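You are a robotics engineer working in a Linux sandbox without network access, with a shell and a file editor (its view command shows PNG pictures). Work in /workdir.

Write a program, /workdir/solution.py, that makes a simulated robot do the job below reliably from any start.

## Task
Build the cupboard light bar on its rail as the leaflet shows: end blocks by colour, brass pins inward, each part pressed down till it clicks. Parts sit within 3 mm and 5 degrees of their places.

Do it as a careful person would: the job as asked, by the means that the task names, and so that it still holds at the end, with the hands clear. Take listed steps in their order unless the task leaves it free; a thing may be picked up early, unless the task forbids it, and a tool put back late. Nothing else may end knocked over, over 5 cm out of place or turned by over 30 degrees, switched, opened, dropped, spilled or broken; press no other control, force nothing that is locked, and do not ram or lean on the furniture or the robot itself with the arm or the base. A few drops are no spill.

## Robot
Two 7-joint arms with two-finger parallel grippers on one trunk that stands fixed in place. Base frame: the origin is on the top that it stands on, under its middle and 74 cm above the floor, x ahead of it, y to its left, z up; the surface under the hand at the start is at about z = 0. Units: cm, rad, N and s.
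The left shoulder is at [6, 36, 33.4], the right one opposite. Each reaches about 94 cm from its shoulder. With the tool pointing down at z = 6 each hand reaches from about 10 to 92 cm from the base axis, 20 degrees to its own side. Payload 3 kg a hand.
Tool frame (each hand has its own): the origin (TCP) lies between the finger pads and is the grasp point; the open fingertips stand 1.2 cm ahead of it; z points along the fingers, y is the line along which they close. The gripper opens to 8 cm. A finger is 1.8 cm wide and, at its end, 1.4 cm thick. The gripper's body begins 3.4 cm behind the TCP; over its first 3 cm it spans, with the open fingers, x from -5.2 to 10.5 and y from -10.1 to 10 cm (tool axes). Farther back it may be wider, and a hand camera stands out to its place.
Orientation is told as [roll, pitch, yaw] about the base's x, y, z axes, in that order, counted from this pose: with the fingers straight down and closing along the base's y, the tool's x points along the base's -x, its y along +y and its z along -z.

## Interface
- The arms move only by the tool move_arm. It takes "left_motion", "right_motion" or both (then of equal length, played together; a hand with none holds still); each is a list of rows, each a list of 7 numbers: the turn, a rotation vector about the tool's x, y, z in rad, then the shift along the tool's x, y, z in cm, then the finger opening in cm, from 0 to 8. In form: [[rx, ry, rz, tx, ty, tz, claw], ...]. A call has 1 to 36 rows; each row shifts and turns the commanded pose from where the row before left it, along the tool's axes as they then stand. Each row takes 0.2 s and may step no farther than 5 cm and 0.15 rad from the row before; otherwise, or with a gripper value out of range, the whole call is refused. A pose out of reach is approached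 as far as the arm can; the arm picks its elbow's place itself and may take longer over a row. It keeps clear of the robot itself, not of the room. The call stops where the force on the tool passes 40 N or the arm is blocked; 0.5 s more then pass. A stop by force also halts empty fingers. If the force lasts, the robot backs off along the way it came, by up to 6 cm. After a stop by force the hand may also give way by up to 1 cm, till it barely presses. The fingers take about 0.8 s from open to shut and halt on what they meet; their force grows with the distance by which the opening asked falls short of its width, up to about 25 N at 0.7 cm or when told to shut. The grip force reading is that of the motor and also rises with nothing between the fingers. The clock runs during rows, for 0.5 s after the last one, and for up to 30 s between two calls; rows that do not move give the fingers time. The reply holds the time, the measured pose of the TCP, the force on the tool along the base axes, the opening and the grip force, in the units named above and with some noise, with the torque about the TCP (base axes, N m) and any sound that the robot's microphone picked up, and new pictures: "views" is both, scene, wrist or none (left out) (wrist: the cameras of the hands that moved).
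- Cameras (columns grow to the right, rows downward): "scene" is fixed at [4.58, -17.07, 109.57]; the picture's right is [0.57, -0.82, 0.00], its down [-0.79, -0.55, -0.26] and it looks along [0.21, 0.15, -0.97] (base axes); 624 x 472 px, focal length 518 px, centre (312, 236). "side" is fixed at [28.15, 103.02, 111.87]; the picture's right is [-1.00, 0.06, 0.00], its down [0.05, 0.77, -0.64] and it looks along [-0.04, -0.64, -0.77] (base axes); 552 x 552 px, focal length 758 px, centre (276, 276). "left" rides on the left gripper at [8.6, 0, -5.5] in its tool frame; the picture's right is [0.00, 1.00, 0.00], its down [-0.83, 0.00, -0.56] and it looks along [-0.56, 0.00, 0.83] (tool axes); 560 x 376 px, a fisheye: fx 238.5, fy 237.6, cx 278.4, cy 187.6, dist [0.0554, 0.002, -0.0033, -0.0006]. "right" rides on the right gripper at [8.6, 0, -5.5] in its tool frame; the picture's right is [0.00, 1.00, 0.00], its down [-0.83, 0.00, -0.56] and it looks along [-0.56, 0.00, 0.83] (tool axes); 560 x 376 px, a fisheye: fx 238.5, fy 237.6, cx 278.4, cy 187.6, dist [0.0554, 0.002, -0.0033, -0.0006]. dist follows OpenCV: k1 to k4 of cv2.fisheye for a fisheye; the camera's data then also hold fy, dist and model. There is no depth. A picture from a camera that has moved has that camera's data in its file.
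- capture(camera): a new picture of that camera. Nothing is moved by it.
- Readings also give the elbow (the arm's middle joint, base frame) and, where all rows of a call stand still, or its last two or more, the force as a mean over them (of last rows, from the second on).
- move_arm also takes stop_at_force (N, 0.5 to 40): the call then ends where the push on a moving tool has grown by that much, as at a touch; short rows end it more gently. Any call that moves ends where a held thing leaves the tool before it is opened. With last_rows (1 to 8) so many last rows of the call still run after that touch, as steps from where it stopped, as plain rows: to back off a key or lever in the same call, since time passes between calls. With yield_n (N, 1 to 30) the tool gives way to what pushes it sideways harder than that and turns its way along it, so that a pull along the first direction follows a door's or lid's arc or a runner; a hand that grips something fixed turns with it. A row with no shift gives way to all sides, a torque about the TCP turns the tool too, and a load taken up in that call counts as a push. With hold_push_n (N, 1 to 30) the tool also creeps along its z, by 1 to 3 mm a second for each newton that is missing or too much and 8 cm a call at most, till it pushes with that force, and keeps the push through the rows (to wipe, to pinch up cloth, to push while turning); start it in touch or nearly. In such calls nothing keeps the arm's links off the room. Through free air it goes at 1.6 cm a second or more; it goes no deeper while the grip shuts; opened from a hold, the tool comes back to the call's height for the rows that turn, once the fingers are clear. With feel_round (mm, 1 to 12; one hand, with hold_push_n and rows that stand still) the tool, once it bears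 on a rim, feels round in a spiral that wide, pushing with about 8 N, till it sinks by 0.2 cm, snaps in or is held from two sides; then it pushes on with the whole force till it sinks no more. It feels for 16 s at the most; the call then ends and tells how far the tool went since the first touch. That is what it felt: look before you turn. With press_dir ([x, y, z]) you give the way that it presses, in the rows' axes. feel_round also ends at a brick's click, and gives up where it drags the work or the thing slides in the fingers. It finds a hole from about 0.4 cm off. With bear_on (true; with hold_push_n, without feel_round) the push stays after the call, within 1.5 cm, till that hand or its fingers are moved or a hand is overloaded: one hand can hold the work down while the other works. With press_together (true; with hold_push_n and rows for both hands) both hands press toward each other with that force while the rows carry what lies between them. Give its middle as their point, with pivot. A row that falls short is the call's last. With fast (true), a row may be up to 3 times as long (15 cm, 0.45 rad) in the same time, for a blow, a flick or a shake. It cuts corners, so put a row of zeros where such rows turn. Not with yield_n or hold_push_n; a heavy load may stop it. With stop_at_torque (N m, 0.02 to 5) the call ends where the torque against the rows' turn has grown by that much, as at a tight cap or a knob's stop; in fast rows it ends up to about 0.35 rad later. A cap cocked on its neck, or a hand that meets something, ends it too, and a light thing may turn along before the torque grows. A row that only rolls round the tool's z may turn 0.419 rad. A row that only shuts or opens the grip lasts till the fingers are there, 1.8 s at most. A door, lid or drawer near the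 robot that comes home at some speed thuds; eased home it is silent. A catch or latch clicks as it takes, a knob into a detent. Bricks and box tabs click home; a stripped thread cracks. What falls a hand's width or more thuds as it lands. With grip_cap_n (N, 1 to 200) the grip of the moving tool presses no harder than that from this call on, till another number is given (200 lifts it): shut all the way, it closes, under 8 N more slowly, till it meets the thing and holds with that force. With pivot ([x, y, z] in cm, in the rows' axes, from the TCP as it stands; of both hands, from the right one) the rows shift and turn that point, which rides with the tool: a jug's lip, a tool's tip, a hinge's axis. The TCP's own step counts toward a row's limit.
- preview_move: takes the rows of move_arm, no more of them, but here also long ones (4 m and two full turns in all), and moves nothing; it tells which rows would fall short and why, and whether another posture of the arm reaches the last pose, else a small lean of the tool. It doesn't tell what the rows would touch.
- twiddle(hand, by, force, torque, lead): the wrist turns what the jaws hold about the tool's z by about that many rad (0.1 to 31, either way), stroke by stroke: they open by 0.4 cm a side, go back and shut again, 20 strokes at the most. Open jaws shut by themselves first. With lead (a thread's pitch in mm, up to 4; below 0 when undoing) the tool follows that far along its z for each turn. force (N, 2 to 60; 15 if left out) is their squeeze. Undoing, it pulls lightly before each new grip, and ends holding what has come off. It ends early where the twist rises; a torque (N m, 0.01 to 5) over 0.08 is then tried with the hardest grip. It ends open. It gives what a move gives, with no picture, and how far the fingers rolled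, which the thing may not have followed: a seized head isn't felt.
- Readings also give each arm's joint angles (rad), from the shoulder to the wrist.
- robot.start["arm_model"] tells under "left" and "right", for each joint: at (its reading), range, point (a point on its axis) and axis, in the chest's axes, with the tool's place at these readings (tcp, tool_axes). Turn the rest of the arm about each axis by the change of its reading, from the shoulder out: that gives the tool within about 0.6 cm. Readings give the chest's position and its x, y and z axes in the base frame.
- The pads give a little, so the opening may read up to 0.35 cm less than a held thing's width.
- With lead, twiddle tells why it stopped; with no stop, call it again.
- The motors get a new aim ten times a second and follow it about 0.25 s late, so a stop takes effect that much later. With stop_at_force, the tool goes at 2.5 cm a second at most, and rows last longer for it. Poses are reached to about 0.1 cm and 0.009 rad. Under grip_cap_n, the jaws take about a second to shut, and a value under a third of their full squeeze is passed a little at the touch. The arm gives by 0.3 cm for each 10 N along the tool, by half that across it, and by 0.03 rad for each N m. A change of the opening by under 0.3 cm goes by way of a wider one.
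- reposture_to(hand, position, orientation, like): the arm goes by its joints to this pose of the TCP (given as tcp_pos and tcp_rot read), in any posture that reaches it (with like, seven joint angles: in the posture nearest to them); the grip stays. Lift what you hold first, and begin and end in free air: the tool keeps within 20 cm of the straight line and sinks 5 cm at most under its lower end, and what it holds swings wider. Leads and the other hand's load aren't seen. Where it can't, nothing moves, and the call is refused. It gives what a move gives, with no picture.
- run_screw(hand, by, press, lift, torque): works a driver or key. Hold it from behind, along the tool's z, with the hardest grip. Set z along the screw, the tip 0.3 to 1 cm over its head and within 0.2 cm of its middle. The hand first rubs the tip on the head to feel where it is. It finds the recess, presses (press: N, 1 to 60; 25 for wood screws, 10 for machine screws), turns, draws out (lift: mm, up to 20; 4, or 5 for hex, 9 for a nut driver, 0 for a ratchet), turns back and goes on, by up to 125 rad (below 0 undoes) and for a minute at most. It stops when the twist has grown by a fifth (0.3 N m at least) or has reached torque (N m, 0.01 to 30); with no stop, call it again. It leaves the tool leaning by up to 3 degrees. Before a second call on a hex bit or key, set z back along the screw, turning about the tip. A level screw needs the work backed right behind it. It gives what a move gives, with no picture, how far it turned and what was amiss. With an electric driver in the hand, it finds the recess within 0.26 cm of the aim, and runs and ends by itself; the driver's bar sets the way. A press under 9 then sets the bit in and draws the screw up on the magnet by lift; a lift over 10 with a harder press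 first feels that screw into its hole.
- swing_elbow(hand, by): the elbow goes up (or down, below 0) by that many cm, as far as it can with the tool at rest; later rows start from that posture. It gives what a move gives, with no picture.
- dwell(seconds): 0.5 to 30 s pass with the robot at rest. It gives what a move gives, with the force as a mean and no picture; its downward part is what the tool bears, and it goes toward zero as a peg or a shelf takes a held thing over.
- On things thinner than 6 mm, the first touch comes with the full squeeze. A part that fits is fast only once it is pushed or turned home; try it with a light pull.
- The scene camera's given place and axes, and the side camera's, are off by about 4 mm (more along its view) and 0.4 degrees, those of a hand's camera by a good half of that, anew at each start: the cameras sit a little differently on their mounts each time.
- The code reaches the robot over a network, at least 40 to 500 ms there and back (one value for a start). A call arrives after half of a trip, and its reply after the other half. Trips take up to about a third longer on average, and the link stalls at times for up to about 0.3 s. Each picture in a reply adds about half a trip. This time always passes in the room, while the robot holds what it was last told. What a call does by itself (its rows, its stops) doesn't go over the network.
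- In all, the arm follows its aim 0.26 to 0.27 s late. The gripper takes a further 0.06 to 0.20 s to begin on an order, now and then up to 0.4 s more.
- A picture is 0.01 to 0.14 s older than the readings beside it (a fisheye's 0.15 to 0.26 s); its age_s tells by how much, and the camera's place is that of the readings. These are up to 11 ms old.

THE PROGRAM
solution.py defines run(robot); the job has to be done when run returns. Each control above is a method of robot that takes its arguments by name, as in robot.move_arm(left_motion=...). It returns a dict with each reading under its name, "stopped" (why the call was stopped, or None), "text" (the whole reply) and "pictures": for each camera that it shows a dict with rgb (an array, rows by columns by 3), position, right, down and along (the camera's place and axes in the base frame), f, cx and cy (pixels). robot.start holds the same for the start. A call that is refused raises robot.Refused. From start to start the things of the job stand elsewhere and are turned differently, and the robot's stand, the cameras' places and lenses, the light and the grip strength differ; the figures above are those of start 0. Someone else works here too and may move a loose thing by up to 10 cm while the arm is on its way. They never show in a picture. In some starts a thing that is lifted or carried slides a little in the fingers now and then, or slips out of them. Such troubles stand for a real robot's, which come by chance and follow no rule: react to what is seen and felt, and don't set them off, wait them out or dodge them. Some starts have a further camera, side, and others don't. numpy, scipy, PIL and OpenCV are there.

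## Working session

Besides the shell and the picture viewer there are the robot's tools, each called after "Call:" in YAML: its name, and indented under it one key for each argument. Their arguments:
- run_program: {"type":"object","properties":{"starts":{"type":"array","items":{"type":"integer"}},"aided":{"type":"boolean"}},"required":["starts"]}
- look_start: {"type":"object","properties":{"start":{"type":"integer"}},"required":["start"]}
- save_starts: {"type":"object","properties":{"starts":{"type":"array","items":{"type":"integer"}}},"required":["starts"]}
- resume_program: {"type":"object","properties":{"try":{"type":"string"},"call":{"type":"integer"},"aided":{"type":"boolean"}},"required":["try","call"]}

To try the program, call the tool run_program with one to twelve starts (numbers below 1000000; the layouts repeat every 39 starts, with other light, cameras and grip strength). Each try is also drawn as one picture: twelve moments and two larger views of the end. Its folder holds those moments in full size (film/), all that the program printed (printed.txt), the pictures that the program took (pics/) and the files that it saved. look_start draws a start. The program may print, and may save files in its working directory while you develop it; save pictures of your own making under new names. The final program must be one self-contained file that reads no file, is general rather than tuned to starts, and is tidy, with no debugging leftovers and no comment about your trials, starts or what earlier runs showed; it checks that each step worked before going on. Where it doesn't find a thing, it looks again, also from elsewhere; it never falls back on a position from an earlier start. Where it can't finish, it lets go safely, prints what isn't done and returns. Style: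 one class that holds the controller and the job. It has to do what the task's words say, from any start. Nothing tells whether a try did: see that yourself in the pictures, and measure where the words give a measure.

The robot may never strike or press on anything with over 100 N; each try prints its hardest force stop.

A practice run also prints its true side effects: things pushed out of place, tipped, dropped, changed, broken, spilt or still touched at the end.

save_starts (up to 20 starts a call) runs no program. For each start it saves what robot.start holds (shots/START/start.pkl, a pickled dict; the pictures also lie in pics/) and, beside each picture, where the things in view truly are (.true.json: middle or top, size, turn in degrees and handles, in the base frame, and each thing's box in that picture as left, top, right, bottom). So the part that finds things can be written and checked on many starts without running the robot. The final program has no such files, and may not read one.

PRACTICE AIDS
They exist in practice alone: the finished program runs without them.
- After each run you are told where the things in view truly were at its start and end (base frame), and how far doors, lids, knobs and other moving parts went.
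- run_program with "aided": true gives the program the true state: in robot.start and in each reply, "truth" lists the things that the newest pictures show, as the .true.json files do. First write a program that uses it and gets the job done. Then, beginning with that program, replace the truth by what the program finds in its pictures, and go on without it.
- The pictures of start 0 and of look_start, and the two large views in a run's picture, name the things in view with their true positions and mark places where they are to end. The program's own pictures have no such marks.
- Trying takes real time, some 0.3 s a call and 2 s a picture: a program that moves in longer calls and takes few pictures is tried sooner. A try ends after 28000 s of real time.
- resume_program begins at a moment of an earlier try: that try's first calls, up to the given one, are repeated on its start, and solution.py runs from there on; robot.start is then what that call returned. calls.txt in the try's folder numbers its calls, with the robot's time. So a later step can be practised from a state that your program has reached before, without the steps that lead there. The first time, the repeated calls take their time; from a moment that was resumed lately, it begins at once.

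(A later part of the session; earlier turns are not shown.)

```bash
cd /workdir; cat dev/job.py; cat dev/build.py dev/dbg.py
```

```text
from plan import *
#--
RAIL_KNOWN = (0.3, 0.3, 1e-3, 1e-4, 1e-4, 0.02)
HELD_FIRMLY = (0.3, 0.1, 0.005, 0.002, 0.002, 0.006)
HELD_ANYHOW = (0.6, 0.1, 0.4, 0.004, 0.2, 0.006)
MOST_STEPS = 45
MOST_SETBACKS = 12


class Job(Plan):
    def __init__(self, robot):
        super().__init__(robot)
        self.rail_goal = None
        self.carried = None

    def gaze(self, spots):
        """Pictures from above these spots (x, y, z, facing), by whichever hand gets there."""
        vantages = [vantage for vantage in (self.vantage(spot[:3], spot[3]) for spot in spots) if vantage]
        views = []
        for hand, q in sorted(vantages, key=lambda vantage: vantage[0] != (self.busy or 'left')):
            if self.travel(hand, q):
                self.set_fingers(hand, 8)
                views.append(self.look(hand))
        return views

    def survey(self):
        """Finds the rail, the loose parts and all that stands in the way."""
        for hand in HANDS:
            self.park(hand)
            self.set_fingers(hand, 8)
        views = [self.look(camera) for camera in ('scene',) + HANDS]
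        self.find_wall(views)
        rail = self.find_rail(views)
        for x in (15, 35):
            if rail is None:
                views += self.gaze([(x, y, 42, 0) for y in (65, 35, 5, -25)])
                rail = self.find_rail(views)
        require(rail, 'the rail is not in sight')
        x, y = rail.pose[:2, 3]
        rows = ((-10, 0, (36, 12, -12, -34)), (6, -np.pi / 2, (40, 14)), (6, np.pi / 2, (-14, -38)), (24, np.pi, (34, 0, -32)))
        views += self.gaze([(x + dx, y + dy, CLUTTER_HEIGHT + 7, facing) for dx, facing, column in rows for dy in column])
        doubt = 1 if self.rail is None else 0.1
        self.fit([rail], views, (1.0, 0.6, 0.3), calibrate=('scene',), doubt=doubt)
        moved = self.rail is None or abs(apply(rail.pose, self.outline('rail')) - apply(self.rail.pose, self.outline('rail'))).max() > 2
        self.rail = rail
        self.find_wall(views)
        parts = self.find_parts(views, (0, y - 55), (self.wall, y + 55), doubt)
        self.loose = [part for kind in PLACES for part in [part for part in parts if part.kind == kind][:len(self.free_places(kind))]]
        self.map_room(views)
        if moved:
            self.rail_goal = self.better_rail_pose()
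        debug(self, 'survey', views, parts)

    def check_place(self, thing, view):
        """Brings the pose of the thing under the hand up to date; it must still be where it was."""
        before = thing.pose
        self.fit([thing], [view], (0.6, 0.3, 0.15, 0.1), [RAIL_KNOWN if thing is self.rail else FLAT])
        debug(self, 'pre', view, thing, before)
        require(thing.support > 0.55 and np.linalg.norm((thing.pose - before)[:2, 3]) < 1, f'the {thing.kind} is not where it was')
        self.find_pin(thing, [view])
        require(abs(wrap(heading(thing.pose) - heading(before))) < 0.2, f'the {thing.kind} lies another way round')

    def approach(self, plans):
        """Takes a hand over a thing, by the first of these plans that the arm can follow; returns that plan."""
        tried = []
        for plan in islice(plans, 40):
            if len(tried) < 8 and not any(other.hand == plan.hand and abs(other.posture - plan.posture).max() < 0.25 for other in tried):
                debug(self, 'plan', plan)
                if self.travel(plan.hand, plan.posture) and self.can_follow(plan.hand, [plan.pick, *plan.route, plan.goal @ plan.grip]):
                    return plan
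                debug(self, 'plan fails')
                tried.append(plan)
        raise RuntimeError('there is no way to the next part')

    def take(self, plans):
        plan = self.approach(plans)
        hand, thing = plan.hand, plan.thing
        self.shunned.append((hand, plan.pick))
        self.set_fingers(hand, plan.opening)
        offset = np.linalg.inv(thing.pose) @ plan.pick
        self.check_place(thing, self.look(hand))
        pick = thing.pose @ offset
        require(self.move(hand, [raised(pick, 2.6)], step=1, rest=1), 'the hand did not get to the part')
        self.settle(hand, raised(pick, 2.2))
        require(self.move(hand, [raised(pick, 0.2)], step=0.35, stop_at_force=7), 'the fingers met something')
        self.settle(hand, pick)
        plan.held = pose(*(np.linalg.inv(self.tool(hand)) @ pick)[:3, 3] * (1, 0, 1)) @ np.linalg.inv(plan.grip)
        self.set_fingers(hand, 0)
        self.carried = plan
        self.check_grip(plan)
        return plan

    def check_grip(self, plan):
        require(-0.45 < self.reply[plan.hand + '_opening'] - plan.width < plan.opening - plan.width - 0.6, f'the {plan.thing.kind} is not in the hand')

    def carry(self, plan):
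        arrived = self.move(plan.hand, plan.route[:1], step=1.5) and self.move(plan.hand, plan.route[1:], rest=2)
        self.check_grip(plan)
        require(arrived, f'the {plan.thing.kind} did not get there')

    def release(self, hand):
        self.set_fingers(hand, self.reply[hand + '_opening'] + PLAY)
        self.carried = None
        self.move(hand, [raised(self.aim[hand], LOOK_HEIGHT)], step=1.5)

    def lay_down(self, plan, goal):
        self.move(plan.hand, [raised(goal, 1.5)], step=1, stop_at_force=6) and self.move(plan.hand, [raised(goal, -0.5)], step=0.2, stop_at_force=3)
        plan.thing.pose = self.tool(plan.hand) @ plan.held
        plan.thing.pose = pose(*plan.thing.pose[:2, 3], yaw=heading(plan.thing.pose))
        self.release(plan.hand)

    def shift(self, plans):
        """Moves a loose part, or the rail, to a better spot on the table."""
        plan = self.take(plans)
        self.carry(plan)
        self.lay_down(plan, plan.goal @ plan.grip)
        self.shunned.pop()

    def measure(self, plan):
        """Finds the rail and the held part in one picture, so that the camera's own errors cancel.
        Returns the part's pose in the tool's frame; None if it can't be made out."""
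        hand, part = plan.hand, plan.thing
        view, tool, mount, rail = self.look(hand), self.tool(hand), self.mounts[hand], self.rail.pose
        fits = []
        for freedom, reach, doubt in ((HELD_FIRMLY, 0.3, 0), (HELD_ANYHOW, 0.8, 0.2)):
            part.pose = tool @ plan.held
            self.fit([self.rail], [view], (0.8, 0.4), [RAIL_KNOWN])
            self.fit([self.rail, part], [view], (reach, reach / 2, 0.15, 0.1), [RAIL_KNOWN, freedom], (hand,), 0.3)
            fits.append((part.support - doubt, self.rail.support, self.rail.pose, np.linalg.inv(tool @ plan.held) @ part.pose))
            self.mounts[hand], self.rail.pose = mount, rail
        support, rail_support, rail, slid = max(fits, key=lambda fit: fit[0])
        debug(self, 'measure', plan, view, fits)
        require(rail_support > 0.4, 'the rail is not where it was')
        self.rail.pose = rail
        if abs(slid[0, 3]) < 0.25:
            slid[0, 3] *= 0.6
        return plan.held @ slid if support > 0.4 and abs(slid[2, 0]) < 0.25 else None

    def press_home(self, plan, place):
        """Lines the part up by sight and presses it down; tells whether it clicked into its seat."""
        hand, entry = plan.hand, ENTRY[plan.thing.kind] + 0.2
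        self.clicked = False
        for attempt in range(3):
            held = self.measure(plan)
            if held is None:
                break
            aside = pose(0.15 * self.leeway(place) * (attempt == 0 and plan.thing.kind not in ('link', 'cover')))
            seat = self.rail.pose @ aside @ place @ np.linalg.inv(held)
            self.settle(hand, raised(seat, max(self.tool(hand)[2, 3] - seat[2, 3], entry)))
            if attempt == 0:
                free = self.move(hand, [raised(seat, entry)], step=0.3, stop_at_force=4)
                debug(self, 'lower', plan, seat, free)
                self.move(hand, [] if free else [raised(self.aim[hand], 0.2)], rest=1)
                continue
            debug(self, 'before', plan, seat, None)
            self.move(hand, [raised(seat, -1.2)], step=0.1, stop_at_force=12)
            debug(self, 'press', plan, seat, 12)
            if not self.clicked:
                self.feel_for_seat(hand)
                debug(self, 'press', plan, seat, 'feel')
            if self.clicked:
                return True
            self.check_grip(plan)
            self.move(hand, [raised(self.aim[hand], entry)], step=0.3, rest=2)
        return False

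    def leave_seated(self, plan):
        """Lets go of a part that has clicked; if it pops out again, takes hold once more and presses harder."""
        hand, seat = plan.hand, self.aim[plan.hand]
        for _ in range(3):
            self.release(hand)
            if self.clicked:
                return
            self.move(hand, [seat], step=0.35, stop_at_force=7)
            self.set_fingers(hand, 0)
            self.carried = plan
            self.move(hand, [raised(seat, -1.2)], step=0.1, stop_at_force=25)
        raise RuntimeError(f'the {plan.thing.kind} does not stay in')

    def mount(self, plans):
        plan = self.take(plans)
        part = plan.thing
        place = np.linalg.inv(self.rail.pose) @ plan.goal
        self.carry(plan)
        if not self.press_home(plan, place):
            print(f'The {part.kind} did not click in; it is put back and taken anew.')
            return self.let_go()
        self.leave_seated(plan)
        part.place = pose(*np.round(place[:3, 3], 2), yaw=np.pi * (place[0, 0] < 0))
        self.loose = [other for other in self.loose if other is not part]
        self.seated.append(part)
        self.shunned.pop()
        debug(self, 'seated', plan)

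    def make_room(self):
        """Draws the rail to where the hand can work on it, after clearing its way."""
        goal = SimpleNamespace(kind='rail', pose=self.rail_goal)
        for part in self.loose:
            if self.box_gap(goal, apply(part.pose, self.outline(part.kind))).min() < 1.4:
                return self.shift(self.shifting_plans([part], goal))
        self.shift(self.plans([self.rail], goal.pose[None], awkward=True))
        self.rail_goal = None
        self.survey()

    def next_step(self, kind):
        """Mounts one part of this kind, or first moves one that lies awkwardly to a better spot."""
        parts = [part for part in self.loose if part.kind == kind]
        require(parts, f'no {kind} is in sight')
        direct = self.mounting_plans(parts)
        best = next(direct, None)
        if best is None or best.cost > 12 and not hasattr(best.thing, 'shifted'):
            shifts = self.shifting_plans([best.thing] if best else parts, self.rail)
            other = next(shifts, None)
            require(best or other, f'there is no way to take the {kind}')
            if best is None or other and other.cost < best.cost:
                other.thing.shifted = True
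                return self.shift(chain([other], shifts))
        self.mount(chain([best], direct))

    def let_go(self):
        """Puts what the hand holds back where it came from and gets the hand clear."""
        plan, hand = self.carried, self.busy
        if plan and self.reply[hand + '_opening'] > 0.5:
            nearest = np.linalg.norm((plan.route - self.tool(hand))[:, :2], axis=(1, 2)).argmin()
            self.move(hand, [raised(self.aim[hand], plan.route[nearest, 2, 3] - self.aim[hand][2, 3])], step=1)
            self.move(hand, plan.route[nearest::-1])
            self.lay_down(plan, raised(self.aim[hand], plan.pick[2, 3] - self.aim[hand][2, 3]))
        elif hand and self.aim[hand][2, 3] < 7:
            self.move(hand, [raised(self.aim[hand], LOOK_HEIGHT)], step=1.5)
        self.carried = None

    def missing(self):
        return [kind for kind in PLACES for _ in self.free_places(kind)]

    def run(self):
        setbacks, steps = [], 0
        while self.missing() and steps < MOST_STEPS and len(setbacks) < MOST_SETBACKS and setbacks[-1:] * 3 != (setbacks[-3:] or None):
            try:
                self.survey()
                while self.missing() and steps < MOST_STEPS:
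                    steps += 1
                    self.make_room() if self.rail_goal is not None else self.next_step(self.missing()[0])
            except (RuntimeError, self.robot.Refused) as trouble:
                print(f'Setback: {trouble}.')
                debug(self, 'setback', trouble)
                setbacks.append((str(trouble), len(self.seated)))
                self.let_go()
        for hand in HANDS:
            self.park(hand)
        print('Not mounted: ' + ', '.join(self.missing()) if self.missing() else 'The light bar is built.')
"""Merges the mixins into one class; with 'final', strips the debug hooks."""
import re,sys
final='final' in sys.argv
heads,inits,bodies=[],[],[]
for name in ('motion','sight','plan','job'):
    s=open(f'/workdir/dev/{name}.py').read().split('#--\n')[-1]
    head,body=re.split(r'^class .*:\n',s,flags=re.M)
    m=re.match(r'    def __init__\(self, robot\):\n((?:        .*\n)+)\n',body)
    inits.append(m.group(1).replace('        super().__init__(robot)\n','')); bodies.append(body[m.end():].rstrip()+'\n'); heads.append(head)
consts,funcs=[],[]
for h in heads:
    i=h.find('\ndef '); consts.append((h if i<0 else h[:i]).strip()); funcs+=[h[i:].strip()] if i>=0 else []
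titles=['Arms','Sight','Planning','The job']
out='\n\n'.join(consts)+'\n\n\n'+'\n\n\n'.join(funcs)+'\n\n\nclass LightBar:\n    """Builds the cupboard light bar on its rail."""\n\n    def __init__(self, robot):\n'+''.join(inits)+''.join(f'\n    # {t}\n\n{b}' for t,b in zip(titles,bodies))
out=out.replace('def debug(*args):\n    pass\n\n\n','')
if final: out=re.sub(r'^ *debug\(.*\n','',out,flags=re.M).replace('Refused as error:','Refused:')
else: out+=open('/workdir/dev/dbg.py').read()
out+='\n\ndef run(robot):\n    LightBar(robot).run()\n'
if not final:
    for extra in [a for a in sys.argv[1:] if a.endswith('.py')]: out+=open(extra).read()
open('/workdir/solution.py','w').write(out); compile(out,'s','exec'); print(len(out.split('\n')),'lines')


import pickle as _pk, time as _time
np.set_printoptions(suppress=True, precision=2, linewidth=200)
_N = [0]
def _rv(T): return np.degrees(Rotation.from_matrix(T[:3, :3]).as_rotvec())
def _keep(m, name, views, **more):
    _N[0] += 1
    out = [dict(cam=v.camera, frame=v.frame, read=v.read, pic=dict(v.pic, rgb=cv2.imencode('.png', v.pic['rgb'])[1])) for v in views]
    state = {k: getattr(m, k) for k in ('rail', 'loose', 'seated', 'mounts', 'wall', 'table_hues')}
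    _pk.dump(dict(start={k: v for k, v in m.robot.start.items() if k != 'pictures'}, views=out, state=state, **more), open(f'{_N[0]:03d}_{name}.pkl', 'wb'))
    return _N[0]
_view_of = LightBar.view_of
def _vo(self, camera, picture):
    v = _view_of(self, camera, picture); v.pic = picture
    v.read = {k: x for k, x in self.reply.items() if k not in ('pictures', 'text')}
    return v
LightBar.view_of = _vo
def _log(*a):
    with open('log.txt', 'a') as f: print(*a, file=f)
def debug(m, what, *a):
    t = m.reply['time']
    if isinstance(what, dict):
        if what.get('stopped') and 'as much as was asked' not in what['stopped'] or 'out of reach' in what['text'] or what.get('heard') not in (None, 'snap'):
            _log(f'  {t:.0f} REPLY', [l[:160] for l in what['text'].split('\n') if not l.startswith(('left_', 'right_', 'chest', 'time', 'head', 'truth', 'left joints', 'right joints'))])
        elif what.get('heard'): _log(f'  {t:.0f} heard', what['heard'])
    elif what == 'survey':
        _log(f'{t:.0f} survey #{_keep(m, "survey", a[0])} views {len(a[0])} found {len(a[1])} kept {len(m.loose)} seated {len(m.seated)} wall {m.wall} rail', m.rail.pose[:2, 3], '%.1f' % np.degrees(heading(m.rail.pose)), 'sup %.2f' % m.rail.support, 'goal', m.rail_goal is not None, 'cpu %.0f' % _time.process_time())
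    elif what == 'plan':
        p = a[0]; g = np.linalg.inv(p.thing.pose) @ p.pick @ DOWN
        _log(f'{t:.0f} plan', p.thing.kind, p.thing.pose[:2, 3].round(1), '->', p.goal[:3, 3].round(1), p.hand, 'cost %.1f' % p.cost, 'grip', g[:3, 3].round(1), Rotation.from_matrix(g[:3, :3]).as_euler('xyz').round(2), 'q', p.posture.round(1))
    elif what == 'way':
        if not a[2]: _log(f'  {t:.0f} NO WAY', a[0], m.joints(a[0]).tolist(), a[1].round(3).tolist())
    elif what == 'pre':
        v, w, before = a; D = np.linalg.inv(before) @ w.pose
        _log(f'  pre #{_keep(m, "pre", [v], thing=w, before=before)} sup %.2f' % w.support, D[:2, 3], '%.1f' % _rv(D)[2])
    elif what == 'measure':
        p, v, fits = a; D = np.linalg.inv(m.rail.pose) @ fits[0][2]
        _log(f'  meas #{_keep(m, "meas", [v], thing=p.thing, held=p.held, mount=m.mounts[p.hand], rail0=m.rail.pose, fits=fits)} rail %.2f' % fits[0][1], D[:2, 3], '%.2f' % _rv(D)[2], '| firm %.2f' % fits[0][0], fits[0][3][:2, 3], '| loose %.2f' % (fits[1][0] + .2), fits[1][3][[0, 2], 3], '%.1f' % _rv(fits[1][3])[1], 'LOOSE' * int(fits[1][0] > fits[0][0]), 'op', m.reply[p.hand + '_opening'])
    elif what in ('lower', 'before', 'press'):
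        p, seat, x = a; T = m.tool(p.hand); e = (T - seat)[:3, 3] @ m.rail.pose[:3, :3]
        if what != 'lower' or not x: _log(f'  {what}', x, e, 'CLICK' * m.clicked, m.reply[p.hand + '_force'])
    elif what == 'seated':
        _log(f'  {t:.0f} SEATED', a[0].thing.kind, len(m.seated))
    elif what == 'setback':
        _log(f'  {t:.0f} SETBACK', a[0], m.busy, m.busy and (m.tool(m.busy)[:3, 3], m.reply[m.busy + '_opening']))
    else:
        _log(f'  {t:.0f}', str(what)[:300])
```

```bash
cd /workdir; cat dev/sight.py
```

```text
from motion import *
#--
SIZE = {'lamp': (4.95, 1.4, 1.4), 'power block': (2.05, 1.4, 1.4), 'sensor block': (2.05, 1.4, 1.4),
        'link': (1.4, 0.9, 1.4), 'cover': (3.45, 1.8, 2.3), 'rail': (25.25, 2.2, 1.2)}
PLACES = {'lamp': [(u, 0.5, 0) for u in (-15, -5, 5, 15)], 'power block': [(-22.05, 0.5, 0)],
          'sensor block': [(22.05, 0.5, np.pi)], 'link': [(u, 1.9, 0) for u in (-20, -10, 0, 10, 20)],
          'cover': [(u, 0.5, 0) for u in (-15, -5, 5, 15)]}
TINT = {'bright': (.58, .58, .58), 'dark': (-.58, -.58, -.58), 'orange': (.7, 0, -.7), 'red': (.8, -.4, -.4),
        'blue': (-.7, 0, .7), 'any': (0, 0, 0)}
TABLE, ORANGE, RED, BLUE, DARK, WHITE = range(6)
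OUTLINE, CREASE, PRINT = range(3)
FLAT = (3, 3, 1e-3, 1e-4, 1e-4, 0.3)
MOUNT = (0.3, 0.3, 0.4, 0.006, 0.006, 0.006)
BEVEL = 0.03
SHRINK = 0.2
LEAFLET_SLOPE = 1.65


def ramp(value, low, high):
    return np.clip((value - low) / (high - low), 0, 1)


def box_edges(low, high, tint, mode, step=0.2):
    """Sample points on a box's edges; each row: point, tangent, the two faces' normals, tint, mode."""
    rows, unit, ends = [], np.eye(3), (low, high)
    for axis, a, b in product(range(2 if mode == PRINT else 3), (0, 1), (1,) if mode == PRINT else (0, 1)):
        i, j = np.delete(range(3), axis)
        count = max(1, int((high[axis] - low[axis] - 0.4) / step + 1.01))
        for along in (low[axis] + high[axis]) / 2 + (np.arange(count) - (count - 1) / 2) * step:
            point = unit[axis] * along + unit[i] * ends[a][i] + unit[j] * ends[b][j]
            rows.append([*point, *unit[axis], *unit[j] * (2 * b - 1), *unit[i] * (2 * a - 1), *TINT[tint], mode])
    return np.array(rows)


def shape_of(kind):
    """The edges by which a thing is fitted to a picture, and the boxes that it fills."""
    length, width, height = np.subtract(SIZE[kind], BEVEL)
    body = ((-length, -width, BEVEL), (length, width, height))
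    pin = lambda x: ((x - 0.25, -0.25, 1.4), (x + 0.25, 0.25, 2.15))
    if kind == 'lamp':
        edges = [box_edges(*body, 'dark', OUTLINE, 0.35), box_edges((-3.375, -0.92, 0), (3.375, 0.92, 1.42), 'bright', PRINT)]
        edges += [box_edges((x - 0.255, -0.255, 0), (x + 0.255, 0.255, 1.45), 'orange', PRINT) for x in np.arange(-2, 3) * 1.3]
        return np.vstack(edges), [body, pin(-4.25), pin(4.25)]
    if kind == 'link':
        return box_edges(*body, 'orange', OUTLINE, 0.12), [body]
    if kind == 'cover':
        roof = ((-length, -1.5, 2 + BEVEL), (length, 1.5, height))
        walls = [((-length, y, BEVEL), (length, y + 0.3 - 2 * BEVEL, 2)) for y in (-width, 1.5 + BEVEL)]
        edges = [box_edges(*box, 'any', CREASE) for box in (body, roof, *walls)]
        return np.vstack([rows[rows[:, 3 + axis] == 1] for rows, axis in zip(edges, (0, 1, 2, 2))]), [body]
    if kind != 'rail':
        edges = box_edges(*body, 'red' if kind == 'power block' else 'blue', CREASE)
        return edges, [body, pin(1.35), ((-1.75, -0.75, 1.4), (-0.25, 0.75, 2.25))]
    edges = box_edges((-24.7, -2.18, 0), (24.7, 2.18, 0.85), 'bright', OUTLINE, 0.5)
    edges, boxes = [edges[edges[:, 3] == 1]], [((-24.7, y - 0.14, 0), (24.7, y + 0.14, 0.85)) for y in (-2.04, 2.04)]
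    for end, tint in ((-1, 'red'), (1, 'blue')):
        boxes.append(((end * 24.97 - 0.25, -width, BEVEL), (end * 24.97 + 0.25, width, height)))
        cap = box_edges(*boxes[-1], tint, OUTLINE)
        edges += [cap[abs(cap[:, 0]) > 24.8], box_edges((end * 22.39 - 2.19, -1.68, 0), (end * 22.39 + 2.19, 1.68, 0.51), tint, PRINT)]
    return np.vstack(edges), boxes


def hidden(eye, points, solids):
    """Which points lie behind one of the boxes, as seen from the eye."""
    out = np.zeros(len(points), bool)
    for frame, boxes in solids:
        origin = (eye - frame[:3, 3]) @ frame[:3, :3]
        rays = (points - eye) @ frame[:3, :3] + 1e-9
        low, high = (np.swapaxes(boxes, 0, 1)[:, :, None] - origin) / rays
        enter, leave = np.minimum(low, high).max(-1), np.maximum(low, high).min(-1)
        out |= ((enter < leave) & (leave > 0) & ((1 - enter) * np.linalg.norm(rays, axis=1) > 0.15)).any(0)
    return out


class Sight(Motion):
    def __init__(self, robot):
        super().__init__(robot)
        self.shapes = {kind: shape_of(kind) for kind in SIZE}
        self.mounts = {camera: np.eye(4) for camera in ('scene',) + HANDS}
        self.table_hues = {camera: [] for camera in self.mounts}
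        self.rail = None
        self.loose = []
        self.seated = []

    def look(self, camera):
        return self.view_of(camera, self.robot.capture(camera=camera)['pictures'][camera])

    def view_of(self, camera, picture):
        frame = np.eye(4)
        frame[:3] = np.transpose([picture[key] for key in ('right', 'down', 'along', 'position')])
        lens = (lambda angle: angle * np.polyval([*picture['dist'][::-1], 1], angle * angle)) if picture.get('model') == 'fisheye' else np.tan
        view = SimpleNamespace(camera=camera, frame=frame, rgb=picture['rgb'].astype(np.float32), lens=lens,
                               focal=np.array([picture['f'], picture.get('fy', picture['f'])]), centre=np.array([picture['cx'], picture['cy']]))
        height, width = view.rgb.shape[:2]
        pixels = np.dstack(np.meshgrid(np.arange(1.5, width, 4), np.arange(1.5, height, 4)))
        flat = (pixels.reshape(-1, 2) - view.centre) / view.focal
        radius = np.linalg.norm(flat, axis=1)
        angle = np.interp(radius, lens(np.linspace(0, 1.5, 300)), np.linspace(0, 1.5, 300))
        rays = np.c_[flat * (np.sin(angle) / radius)[:, None], np.cos(angle)] @ frame[:3, :3].T
        blocked = self.robot_in_view(camera, frame[:3, 3], rays) | (camera in HANDS) & (radius * view.focal[0] > width / 2 - 14)
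        view.free = cv2.resize(1 - blocked.reshape(pixels.shape[:2]).astype(np.float32), (width, height))
        ground = frame[0, 3] - rays[:, 0] * frame[2, 3] / np.minimum(rays[:, 2], -1e-3)
        view.colours = self.colours(view, (~blocked & (rays[:, 2] < -0.6) & (ground > 0) & (ground < 52)).reshape(pixels.shape[:2]))
        return view

    def robot_in_view(self, camera, eye, rays):
        balls = [(0, 0, z, 5) for z in range(2, 45, 4)]
        solids = []
        for hand in HANDS:
            centres, radii = self.arm_balls(self.forward(hand, self.joints(hand)[None])[1])
            balls += [(*centre, radius + 1.5) for centre, radius in zip(centres[0], radii)]
            balls += [(*self.arms[hand].points[0, :2], z, 9) for z in range(5, 42, 6)]
            half = self.reply[hand + '_opening'] / 2
            boxes = [((-3, -10.5, -11), (3, 10.5, -3.2))] + [((-4.5, -4.5, -30), (4.5, 4.5, -11)), ((-5, -2, -9), (11, 2, -4))] * (hand != camera)
            for side in (-1, 1):
                for (x, y0, z0), (y1, z1) in (((1.0, -0.05, -1.2), (1.4, 1.3)), ((1.2, 0.3, -3.6), (2.8, -0.7))):
                    y0, y1 = sorted((side * (half + y0), side * (half + y1)))
                    boxes.append(((-x, y0, z0), (x, y1, z1)))
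            solids.append((self.tool(hand), boxes))
        balls = np.array(balls)
        offsets = balls[:, :3] - eye
        tangents = np.sqrt(np.maximum((offsets ** 2).sum(1) - balls[:, 3] ** 2, 1))
        outside = np.linalg.norm(offsets, axis=1) > balls[:, 3]
        return (rays @ offsets.T > tangents)[:, outside].any(1) | hidden(eye, eye + 200 * rays, solids)

    def colours(self, view, bench):
        """Per pixel, how well it matches each colour class, judged against the table's own colour."""
        rgb = cv2.GaussianBlur(view.rgb, (0, 0), 0.7) + 3
        coarse = cv2.resize(rgb, bench.shape[::-1], interpolation=cv2.INTER_AREA)
        blueness, light = np.log(coarse[..., 2] / coarse[..., 0]), np.log(coarse.mean(2))
        hues = self.table_hues[view.camera]
        if bench.sum() > 300 and view.frame[2, 3] > 25:
            hue = np.percentile(blueness[bench], 70, method='nearest')
            for _ in range(5):
                hue = blueness[bench & (abs(blueness - hue) < 0.03)].mean()
            hues.append(hue)
        table = abs(blueness - np.median(hues or [0.04])) < 0.035
        table = table & bench if (table & bench).sum() > 50 else table | (table.sum() < 50)
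        table &= abs(light - np.percentile(light[table], 50, method='nearest')) < 0.35
        level = np.median(light[table])
        weight = table.astype(np.float32)
        local = level + cv2.GaussianBlur((light - level) * weight, (0, 0), 9) / (cv2.GaussianBlur(weight, (0, 0), 9) + 0.02)
        tone = np.median(coarse[table] / coarse[table].mean(1, keepdims=True), 0)
        red, green, blue = np.moveaxis(rgb / tone / np.exp(cv2.resize(local, rgb.shape[1::-1]))[..., None], -1, 0)
        light, warmth = np.log((red + green + blue) / 3), np.log(red / blue)
        hue = (green - blue) / np.maximum(red - blue, 0.05)
        smooth = cv2.GaussianBlur(warmth, (0, 0), 1.0)
        vivid, dull = ramp(warmth, 0.35, 0.75), ramp(abs(warmth), 0.5, 0.3)
        return np.dstack([
            ramp(smooth, 0.06, 0.03) * ramp(smooth, -0.16, -0.1) * ramp(light, -0.6, -0.4) * ramp(light, 0.3, 0.2),
            vivid * ramp(hue, 0.2, 0.3) * ramp(hue, 0.54, 0.47), vivid * ramp(hue, 0.27, 0.17) * ramp(light, -1.4, -1.1),
            ramp(warmth, -0.35, -0.6) * ramp(light, -1.3, -1.0), dull * ramp(light, -0.4, -0.7),
            dull * ramp(light, 0.08, 0.24) * ramp(smooth, 0.02, 0.05), np.ones_like(light)]).astype(np.float32) * view.free[..., None]

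    def camera_frame(self, view):
        return view.frame @ self.mounts[view.camera]

    def project(self, view, points):
        frame = self.camera_frame(view)
        x, y, z = (frame[:3, :3].T @ (points - frame[:3, 3]).reshape(-1, 3).T)
        radius = np.sqrt(x * x + y * y) + 1e-9
        scale = view.lens(np.minimum(np.arctan2(radius, z), 1.5)) / radius
        return (view.centre + view.focal * np.c_[x * scale, y * scale]).reshape(points.shape[:-1] + (2,))

    @staticmethod
    def sample(image, pixels):
        pixels = pixels.astype(np.float32)
        return cv2.remap(image, pixels[..., 0], pixels[..., 1], cv2.INTER_LINEAR)

    def top_view(self, views, grid, height):
        """The colour classes on a level plane, averaged over the views; the last channel tells what was seen at all."""
        points = np.dstack([grid, np.full(grid.shape[:2], height)])
        total = 0
        for view in views:
            rays = view.frame[:3, 3] - points
            weight = (rays[..., 2] / np.linalg.norm(rays, axis=2)) ** 4 + 1e-3
            total = total + self.sample(view.colours, self.project(view, points)) * weight[..., None].astype(np.float32)
        return total / (total[..., -1:] + 1e-4)

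    @staticmethod
    def match(layers, limit, step):
        """Peaks of a template made of nested rectangles; each layer: map, weight, outer and inner half sizes."""
        reach = int(max(np.hypot(*layer[2]) for layer in layers) / step) + 1
        x, y = np.meshgrid(*[np.arange(-reach, reach + 1) * step] * 2, indexing='ij')
        turns, scores = np.radians(np.arange(0, 180, 10)), []
        for turn in turns:
            u, v = abs(x * np.cos(turn) + y * np.sin(turn)), abs(y * np.cos(turn) - x * np.sin(turn))
            score = 0
            for image, weight, *sizes in layers:
                outer, inner = (ramp(np.minimum(a - u, b - v), -step / 2, step / 2) * (a > 0) for a, b in sizes)
                score = score + weight * cv2.filter2D(image, -1, (outer - inner) / (outer - inner).sum(), borderType=cv2.BORDER_CONSTANT)
            scores.append(score)
        best = np.max(scores, 0)
        peaks = np.argwhere((best > limit) & (best == ndimage.maximum_filter(best, int(2.5 / step))))
        return sorted(((best[i, j], i, j, turns[np.argmax([s[i, j] for s in scores])]) for i, j in peaks), reverse=True)[:8]

    def candidates(self, views, low, high):
        """Likely poses of things that lie flat in this rectangle of the table, best first."""
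        step = 0.25
        grid = np.dstack(np.meshgrid(np.arange(low[0], high[0], step), np.arange(low[1], high[1], step), indexing='ij'))
        foot, top, roof = (self.top_view(views, grid, height) for height in (0.2, 1.35, 2.3))
        found = []
        for kind in PLACES:
            half, none = np.array(SIZE[kind][:2]), (0, 0)
            if kind == 'lamp':
                shade = top[..., DARK] - top[..., WHITE]
                layers = [(shade, 0.7, half, (3.5, 1.0)), (shade, -0.4, (3.3, 0.8), none), (np.minimum(foot, top)[..., DARK], -0.5, half + 0.7, half)]
            else:
                colour = {'link': ORANGE, 'power block': RED, 'sensor block': BLUE, 'cover': WHITE}[kind]
                image = roof[..., WHITE] if kind == 'cover' else np.minimum(foot, top)[..., colour].copy()
                layers = [(image, 1.3 if 'block' in kind else 1, half, none), (image, -1, half + 0.7, half)]
            layers.append((np.maximum(foot, roof)[..., TABLE], 0.4, half + 1.6, half + 0.6))
            found += [SimpleNamespace(kind=kind, pose=pose(*grid[i, j], yaw=turn), score=score) for score, i, j, turn in self.match(layers, 0.72, step)]
        return found

    def find_pin(self, block, views):
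        """Turns a block's frame so that its x points at the brass pin, away from the black knob."""
        if 'block' not in block.kind:
            return
        spots = apply(block.pose, np.array([[(end + dx, dy, 1.8) for dx, dy in product((-0.3, 0, 0.3), repeat=2)] for end in (1, -1)]))
        vote = 0
        for view in views:
            pixels = self.project(view, spots)
            ahead, behind = self.sample(view.rgb, pixels).max(2).mean(1)
            vote += self.sample(view.free, pixels).min() * (ahead - behind) / np.sum((view.frame[:3, 3] - block.pose[:3, 3]) ** 2) ** 2
        block.pose = block.pose @ pose(yaw=np.pi * (vote < 0))

    def find_parts(self, views, low, high, doubt):
        """The parts that lie flat on the table within this rectangle, the surest first."""
        parts = [part for part in self.candidates(views, low, high) if self.box_gap(self.rail, part.pose[:3, 3]) > 0.1]
        if parts:
            self.fit(parts + [self.rail], views, (0.6, 0.4, 0.25, 0.15, 0.1), calibrate=('scene',) + HANDS, doubt=doubt)
        found = []
        for part in sorted(parts, key=lambda part: -part.support - part.score):
            if part.support > 0.5 and all(self.box_gap(other, part.pose[:3, 3]) > 0.1 for other in found):
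                found.append(part)
                self.find_pin(part, views)
        return found

    def model(self, thing):
        """Edges and boxes of a thing; the rail's include the parts that sit on it."""
        edges, boxes = self.shapes[thing.kind]
        for part in self.seated if thing.kind == 'rail' else ():
            more, solids = self.shapes[part.kind]
            more = more.copy()
            more[:, :3] = apply(part.place, more[:, :3])
            more[:, 3:12] = (more[:, 3:12].reshape(-1, 3) @ part.place[:3, :3].T).reshape(-1, 9)
            edges, boxes = np.vstack([edges, more]), boxes + list(np.sort(apply(part.place, np.array(solids)), 1))
        return edges, boxes

    def edges(self, view, frame, edges, solids, reach):
        """Finds a model's edges in a picture: points, the pixel miss across each, its gradient in space, a weight,
        and whether it is on the outline."""
        camera = self.camera_frame(view)
        points = apply(frame, edges[:, :3])
        toward = (camera[:3, 3] - points) @ frame[:3, :3]
        distance = np.linalg.norm(toward, axis=1)
        first, second = (edges[:, 6:9] * toward).sum(1) > 0, (edges[:, 9:12] * toward).sum(1) > 0
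        outline = np.where(edges[:, 15] == PRINT, first, first != second)
        pixels = self.project(view, points)
        keep = (outline | first & (edges[:, 15] == CREASE)) & (self.sample(view.free, pixels[None])[0] > 0.99)
        keep &= (pixels > 4).all(1) & (pixels < np.subtract(view.free.shape[::-1], 5)).all(1) & (distance < view.focal[0] / 3)
        keep[keep] = ~hidden(camera[:3, 3], points[keep], solids)
        if keep.sum() < 4:
            return None
        edges, points, pixels, distance, first, outline = (a[keep] for a in (edges, points, pixels, distance, first, outline))
        slope = np.stack([self.project(view, points + 0.01 * axis) - pixels for axis in np.eye(3)], -1) / 0.01
        along = np.einsum('nij,nj->ni', slope, edges[:, 3:6] @ frame[:3, :3].T)
        along /= np.linalg.norm(along, axis=1, keepdims=True) + 1e-9
        across = along[:, ::-1] * (1, -1)
        inward = -np.where(first[:, None], edges[:, 9:12], edges[:, 6:9]) @ frame[:3, :3].T
        across *= np.sign(np.einsum('ni,nij,nj->n', across, slope, inward) + 1e-12)[:, None]
        span = np.clip(reach * view.focal[0] / distance, 1.6, 16)[:, None]
        offsets = np.arange(-np.ceil(span.max()) - 2, np.ceil(span.max()) + 2.1, 0.5)
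        line = pixels[:, None] + offsets[:, None] * across[:, None]
        profile = np.mean([self.sample(view.rgb, line + shift * along[:, None]) for shift in (-1, 0, 1)], 0)
        change = ndimage.gaussian_filter1d(profile, 1.3, axis=1, order=1, mode='nearest') * 2
        tint = edges[:, None, 12:15] * outline[:, None, None]
        strength = np.where(tint.any(2), (change * tint).sum(2), np.linalg.norm(change, axis=2))
        peak = (strength == ndimage.maximum_filter1d(strength, 3)) & (abs(offsets) <= span) & (strength > 2)
        score = peak * strength * np.exp(-(offsets / span) ** 2)
        index = np.clip(score.argmax(1), 1, len(offsets) - 2)
        before, middle, after = (strength[np.arange(len(index)), index + k] for k in (-1, 0, 1))
        miss = offsets[index] + np.clip(0.25 * (before - after) / np.minimum(before - 2 * middle + after, -1e-6), -0.5, 0.5)
        weight = peak.any(1) * ramp(middle, 0, 12) * np.where(outline, 1, 0.6)
        return points, miss, np.einsum('ni,nij->nj', across, slope), weight, outline & (edges[:, 15] != PRINT)

    def fit(self, things, views, reaches=(0.6, 0.3, 0.15, 0.1), freedom=None, calibrate=(), doubt=1.0):
        """Moves things (and the named cameras' mounts) till their edges match the pictures, and sets their support.
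        Each has a seventh unknown: by how many pixels blur and rounded edges make it look smaller."""
        models = [self.model(thing) for thing in things]
        origins = [thing.pose for thing in things] + [self.mounts[camera] for camera in calibrate]
        prior = np.array(list(freedom or [FLAT] * len(things)) + [doubt * np.array(MOUNT)] * len(calibrate))
        prior = np.diag((0.5 / np.c_[prior, np.full(len(prior), SHRINK)].ravel()) ** 2)
        state = np.zeros((len(origins), 7))
        for reach in reaches:
            solids = [(thing.pose, boxes) for thing, (_, boxes) in zip(things, models)]
            parts = [(np.zeros((0, state.size)), [], [], [])]
            for view, (index, thing) in product(views, enumerate(things)):
                found = self.edges(view, thing.pose, models[index][0], solids if len(things) < 4 else solids[index:index + 1], reach)
                if found:
                    points, miss, gradient, weight, outline = found
                    rows = np.zeros((len(points), *state.shape))
                    rows[:, index, 6] = outline
                    movers = [(index, thing.pose, 1)]
                    if view.camera in calibrate:
                        movers.append((len(things) + calibrate.index(view.camera), self.camera_frame(view), -1))
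                    for slot, frame, sign in movers:
                        rows[:, slot, :6] = sign * np.hstack([gradient @ frame[:3, :3], np.cross(points - frame[:3, 3], gradient) @ frame[:3, :3]])
                    parts.append((rows.reshape(len(points), -1), miss, weight, np.full(len(points), index)))
            rows, miss, weight, owner = (np.concatenate(column) for column in zip(*parts))
            left = miss
            for scale in (3, 1.5, 1, 0.7, 0.5)[0 if reach > 0.2 else 1:]:
                weighted = rows.T * weight ** 2 / (1 + (left / scale) ** 2)
                change = np.linalg.solve(weighted @ rows + prior, weighted @ miss - prior @ state.ravel())
                left = miss - rows @ change
            state[:, :6] += change.reshape(state.shape)[:, :6]
            moved = [origin @ pose(*shift[:6]) for origin, shift in zip(origins, state)]
            self.mounts.update(zip(calibrate, moved[len(things):]))
            for thing, frame in zip(things, moved):
                thing.pose = frame
        for index, thing in enumerate(things):
            own = owner == index
            thing.support = ((abs(left) < 0.8) & (weight > 0.15))[own].sum() / max(own.sum(), 20)

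    def find_rail(self, views):
        """The rail, known by its red and its blue end; None if these views don't show it."""
        step = 0.4
        grid = np.dstack(np.meshgrid(np.arange(0, 70, step), np.arange(-90, 120, step), indexing='ij'))
        top = self.top_view(views, grid, 0.6)
        ends = []
        for colour in (RED, BLUE):
            image = cv2.GaussianBlur(top[..., colour], (0, 0), 1.2 / step)
            peaks = (image > 0.2) & (image == ndimage.maximum_filter(image, 9))
            ends.append(grid[peaks][np.argsort(-image[peaks])[:6]])
        rails = []
        for red, blue in product(*ends):
            if abs(np.linalg.norm(blue - red) - 45.3) < 2:
                rails.append(SimpleNamespace(kind='rail', pose=pose(*(red + blue) / 2, yaw=np.arctan2(*(blue - red)[::-1]))))
                self.fit(rails[-1:], views, (1.0, 0.6, 0.3))
        return max((rail for rail in rails if rail.support > 0.3), key=lambda rail: rail.support, default=None)

    def table_seen(self, views, points):
        """For each point, whether some view sees the bare table through it."""
        seen = np.zeros(len(points), bool)
        for view in views:
            open_ = np.flatnonzero(~seen & (points[:, 2] < view.frame[2, 3] - 3))
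            pixels = np.rint(self.project(view, points[open_])).astype(int)
            table = np.pad(cv2.erode(view.colours[..., TABLE], np.ones((2, 2))) > 0.6, 1)
            seen[open_] = table[tuple(np.clip(pixels[:, ::-1] + 1, 0, np.subtract(table.shape, 1)).T)]
        return seen

    def find_wall(self, views):
        """The wall stands where the table that is seen ends."""
        grid = np.stack(np.meshgrid(np.arange(0, 100, 0.5), np.arange(-60, 100, 1.), [0.], indexing='ij'), -1)
        counts = self.table_seen(views, grid.reshape(-1, 3)).reshape(grid.shape[:2]).sum(1)
        self.wall = 0.5 * np.argmax(np.r_[np.ones(90), counts[90:] >= 6, 0] == 0)

    def map_room(self, views):
        """Carves away all space through which the table was seen; what is left may be occupied."""
        self.corner = np.array([0, self.rail.pose[1, 3] - 70, CELL])
        shape = (int(self.wall / CELL) + 4, int(140 / CELL), int(CLUTTER_HEIGHT / CELL))
        cells = self.corner + CELL * np.moveaxis(np.indices(shape, np.float32), 0, -1)
        ground = cells[:, :, 0]
        allowed = (self.body_gap(ground) > 3) & (ground[..., 0] > 3)
        for thing in [self.rail] + self.loose:
            allowed &= self.box_gap(thing, ground) > 1.3
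        solid = np.zeros(shape, bool)
        for level in range(shape[2]):
            solid[allowed, level] = ~self.table_seen(views, cells[allowed, level])
            solid[..., level] = ndimage.binary_opening(solid[..., level], np.ones((2, 2)))
            allowed = solid[..., level].copy()
            if level % 3:
                allowed[1:] |= solid[:-1, :, level]
        self.add_leaflet(solid, cells)
        self.field = (ndimage.distance_transform_edt(~solid) * CELL - CELL / 2).astype(np.float32)

    def add_leaflet(self, solid, cells):
        """No view carves the space above the leaning leaflet, so it is put in as a slope from its long straight foot."""
        x, y, ground = cells[:, 0, 0, 0], cells[0, :, 0, 1], solid[..., 0]
        deep = ndimage.uniform_filter1d(ground.astype(float), int(7 / CELL), axis=0, origin=-int(3.5 / CELL))
        deep = ground & (deep > 0.75) & (x > self.rail.pose[0, 3] + 5)[:, None]
        front = x[deep.argmax(0)]
        rows = deep.any(0) & (front < self.wall - 10) & (abs(y - self.rail.pose[1, 3]) < 36)
        lines = np.array(list(product(np.arange(-0.3, 0.3, 0.01), np.arange(20, 70, 0.5))))
        hits = rows & (abs(lines[:, :1] * (y - y.mean()) + lines[:, 1:] - front) < 0.6)
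        rows = hits[hits.sum(1).argmax()]
        if rows.sum() * CELL > 25:
            depth = cells[..., 0] - np.polyval(np.polyfit(y[rows], front[rows], 1), cells[..., 1])
            aside = abs(cells[..., 1] - np.median(y[rows]))
            under = cells[..., 2] < LEAFLET_SLOPE * (depth + 0.6)
            solid &= under | (aside > 25) | (depth < -1)
            solid |= under & (aside < 20) & (cells[..., 2] < CLUTTER_HEIGHT - 1)

    def box_gap(self, thing, points):
        length, width, height = SIZE[thing.kind]
        height = {'rail': 3.3 if self.seated else 1.2, 'link': 1.4}.get(thing.kind, 2.3)
        local = (points - thing.pose[:3, 3]) @ thing.pose[:3, :3] - (0, 0, height / 2)
        outside = abs(local) - (length, width, height / 2)
        return np.linalg.norm(np.maximum(outside, 0), axis=-1) + np.minimum(outside.max(-1), 0)
```

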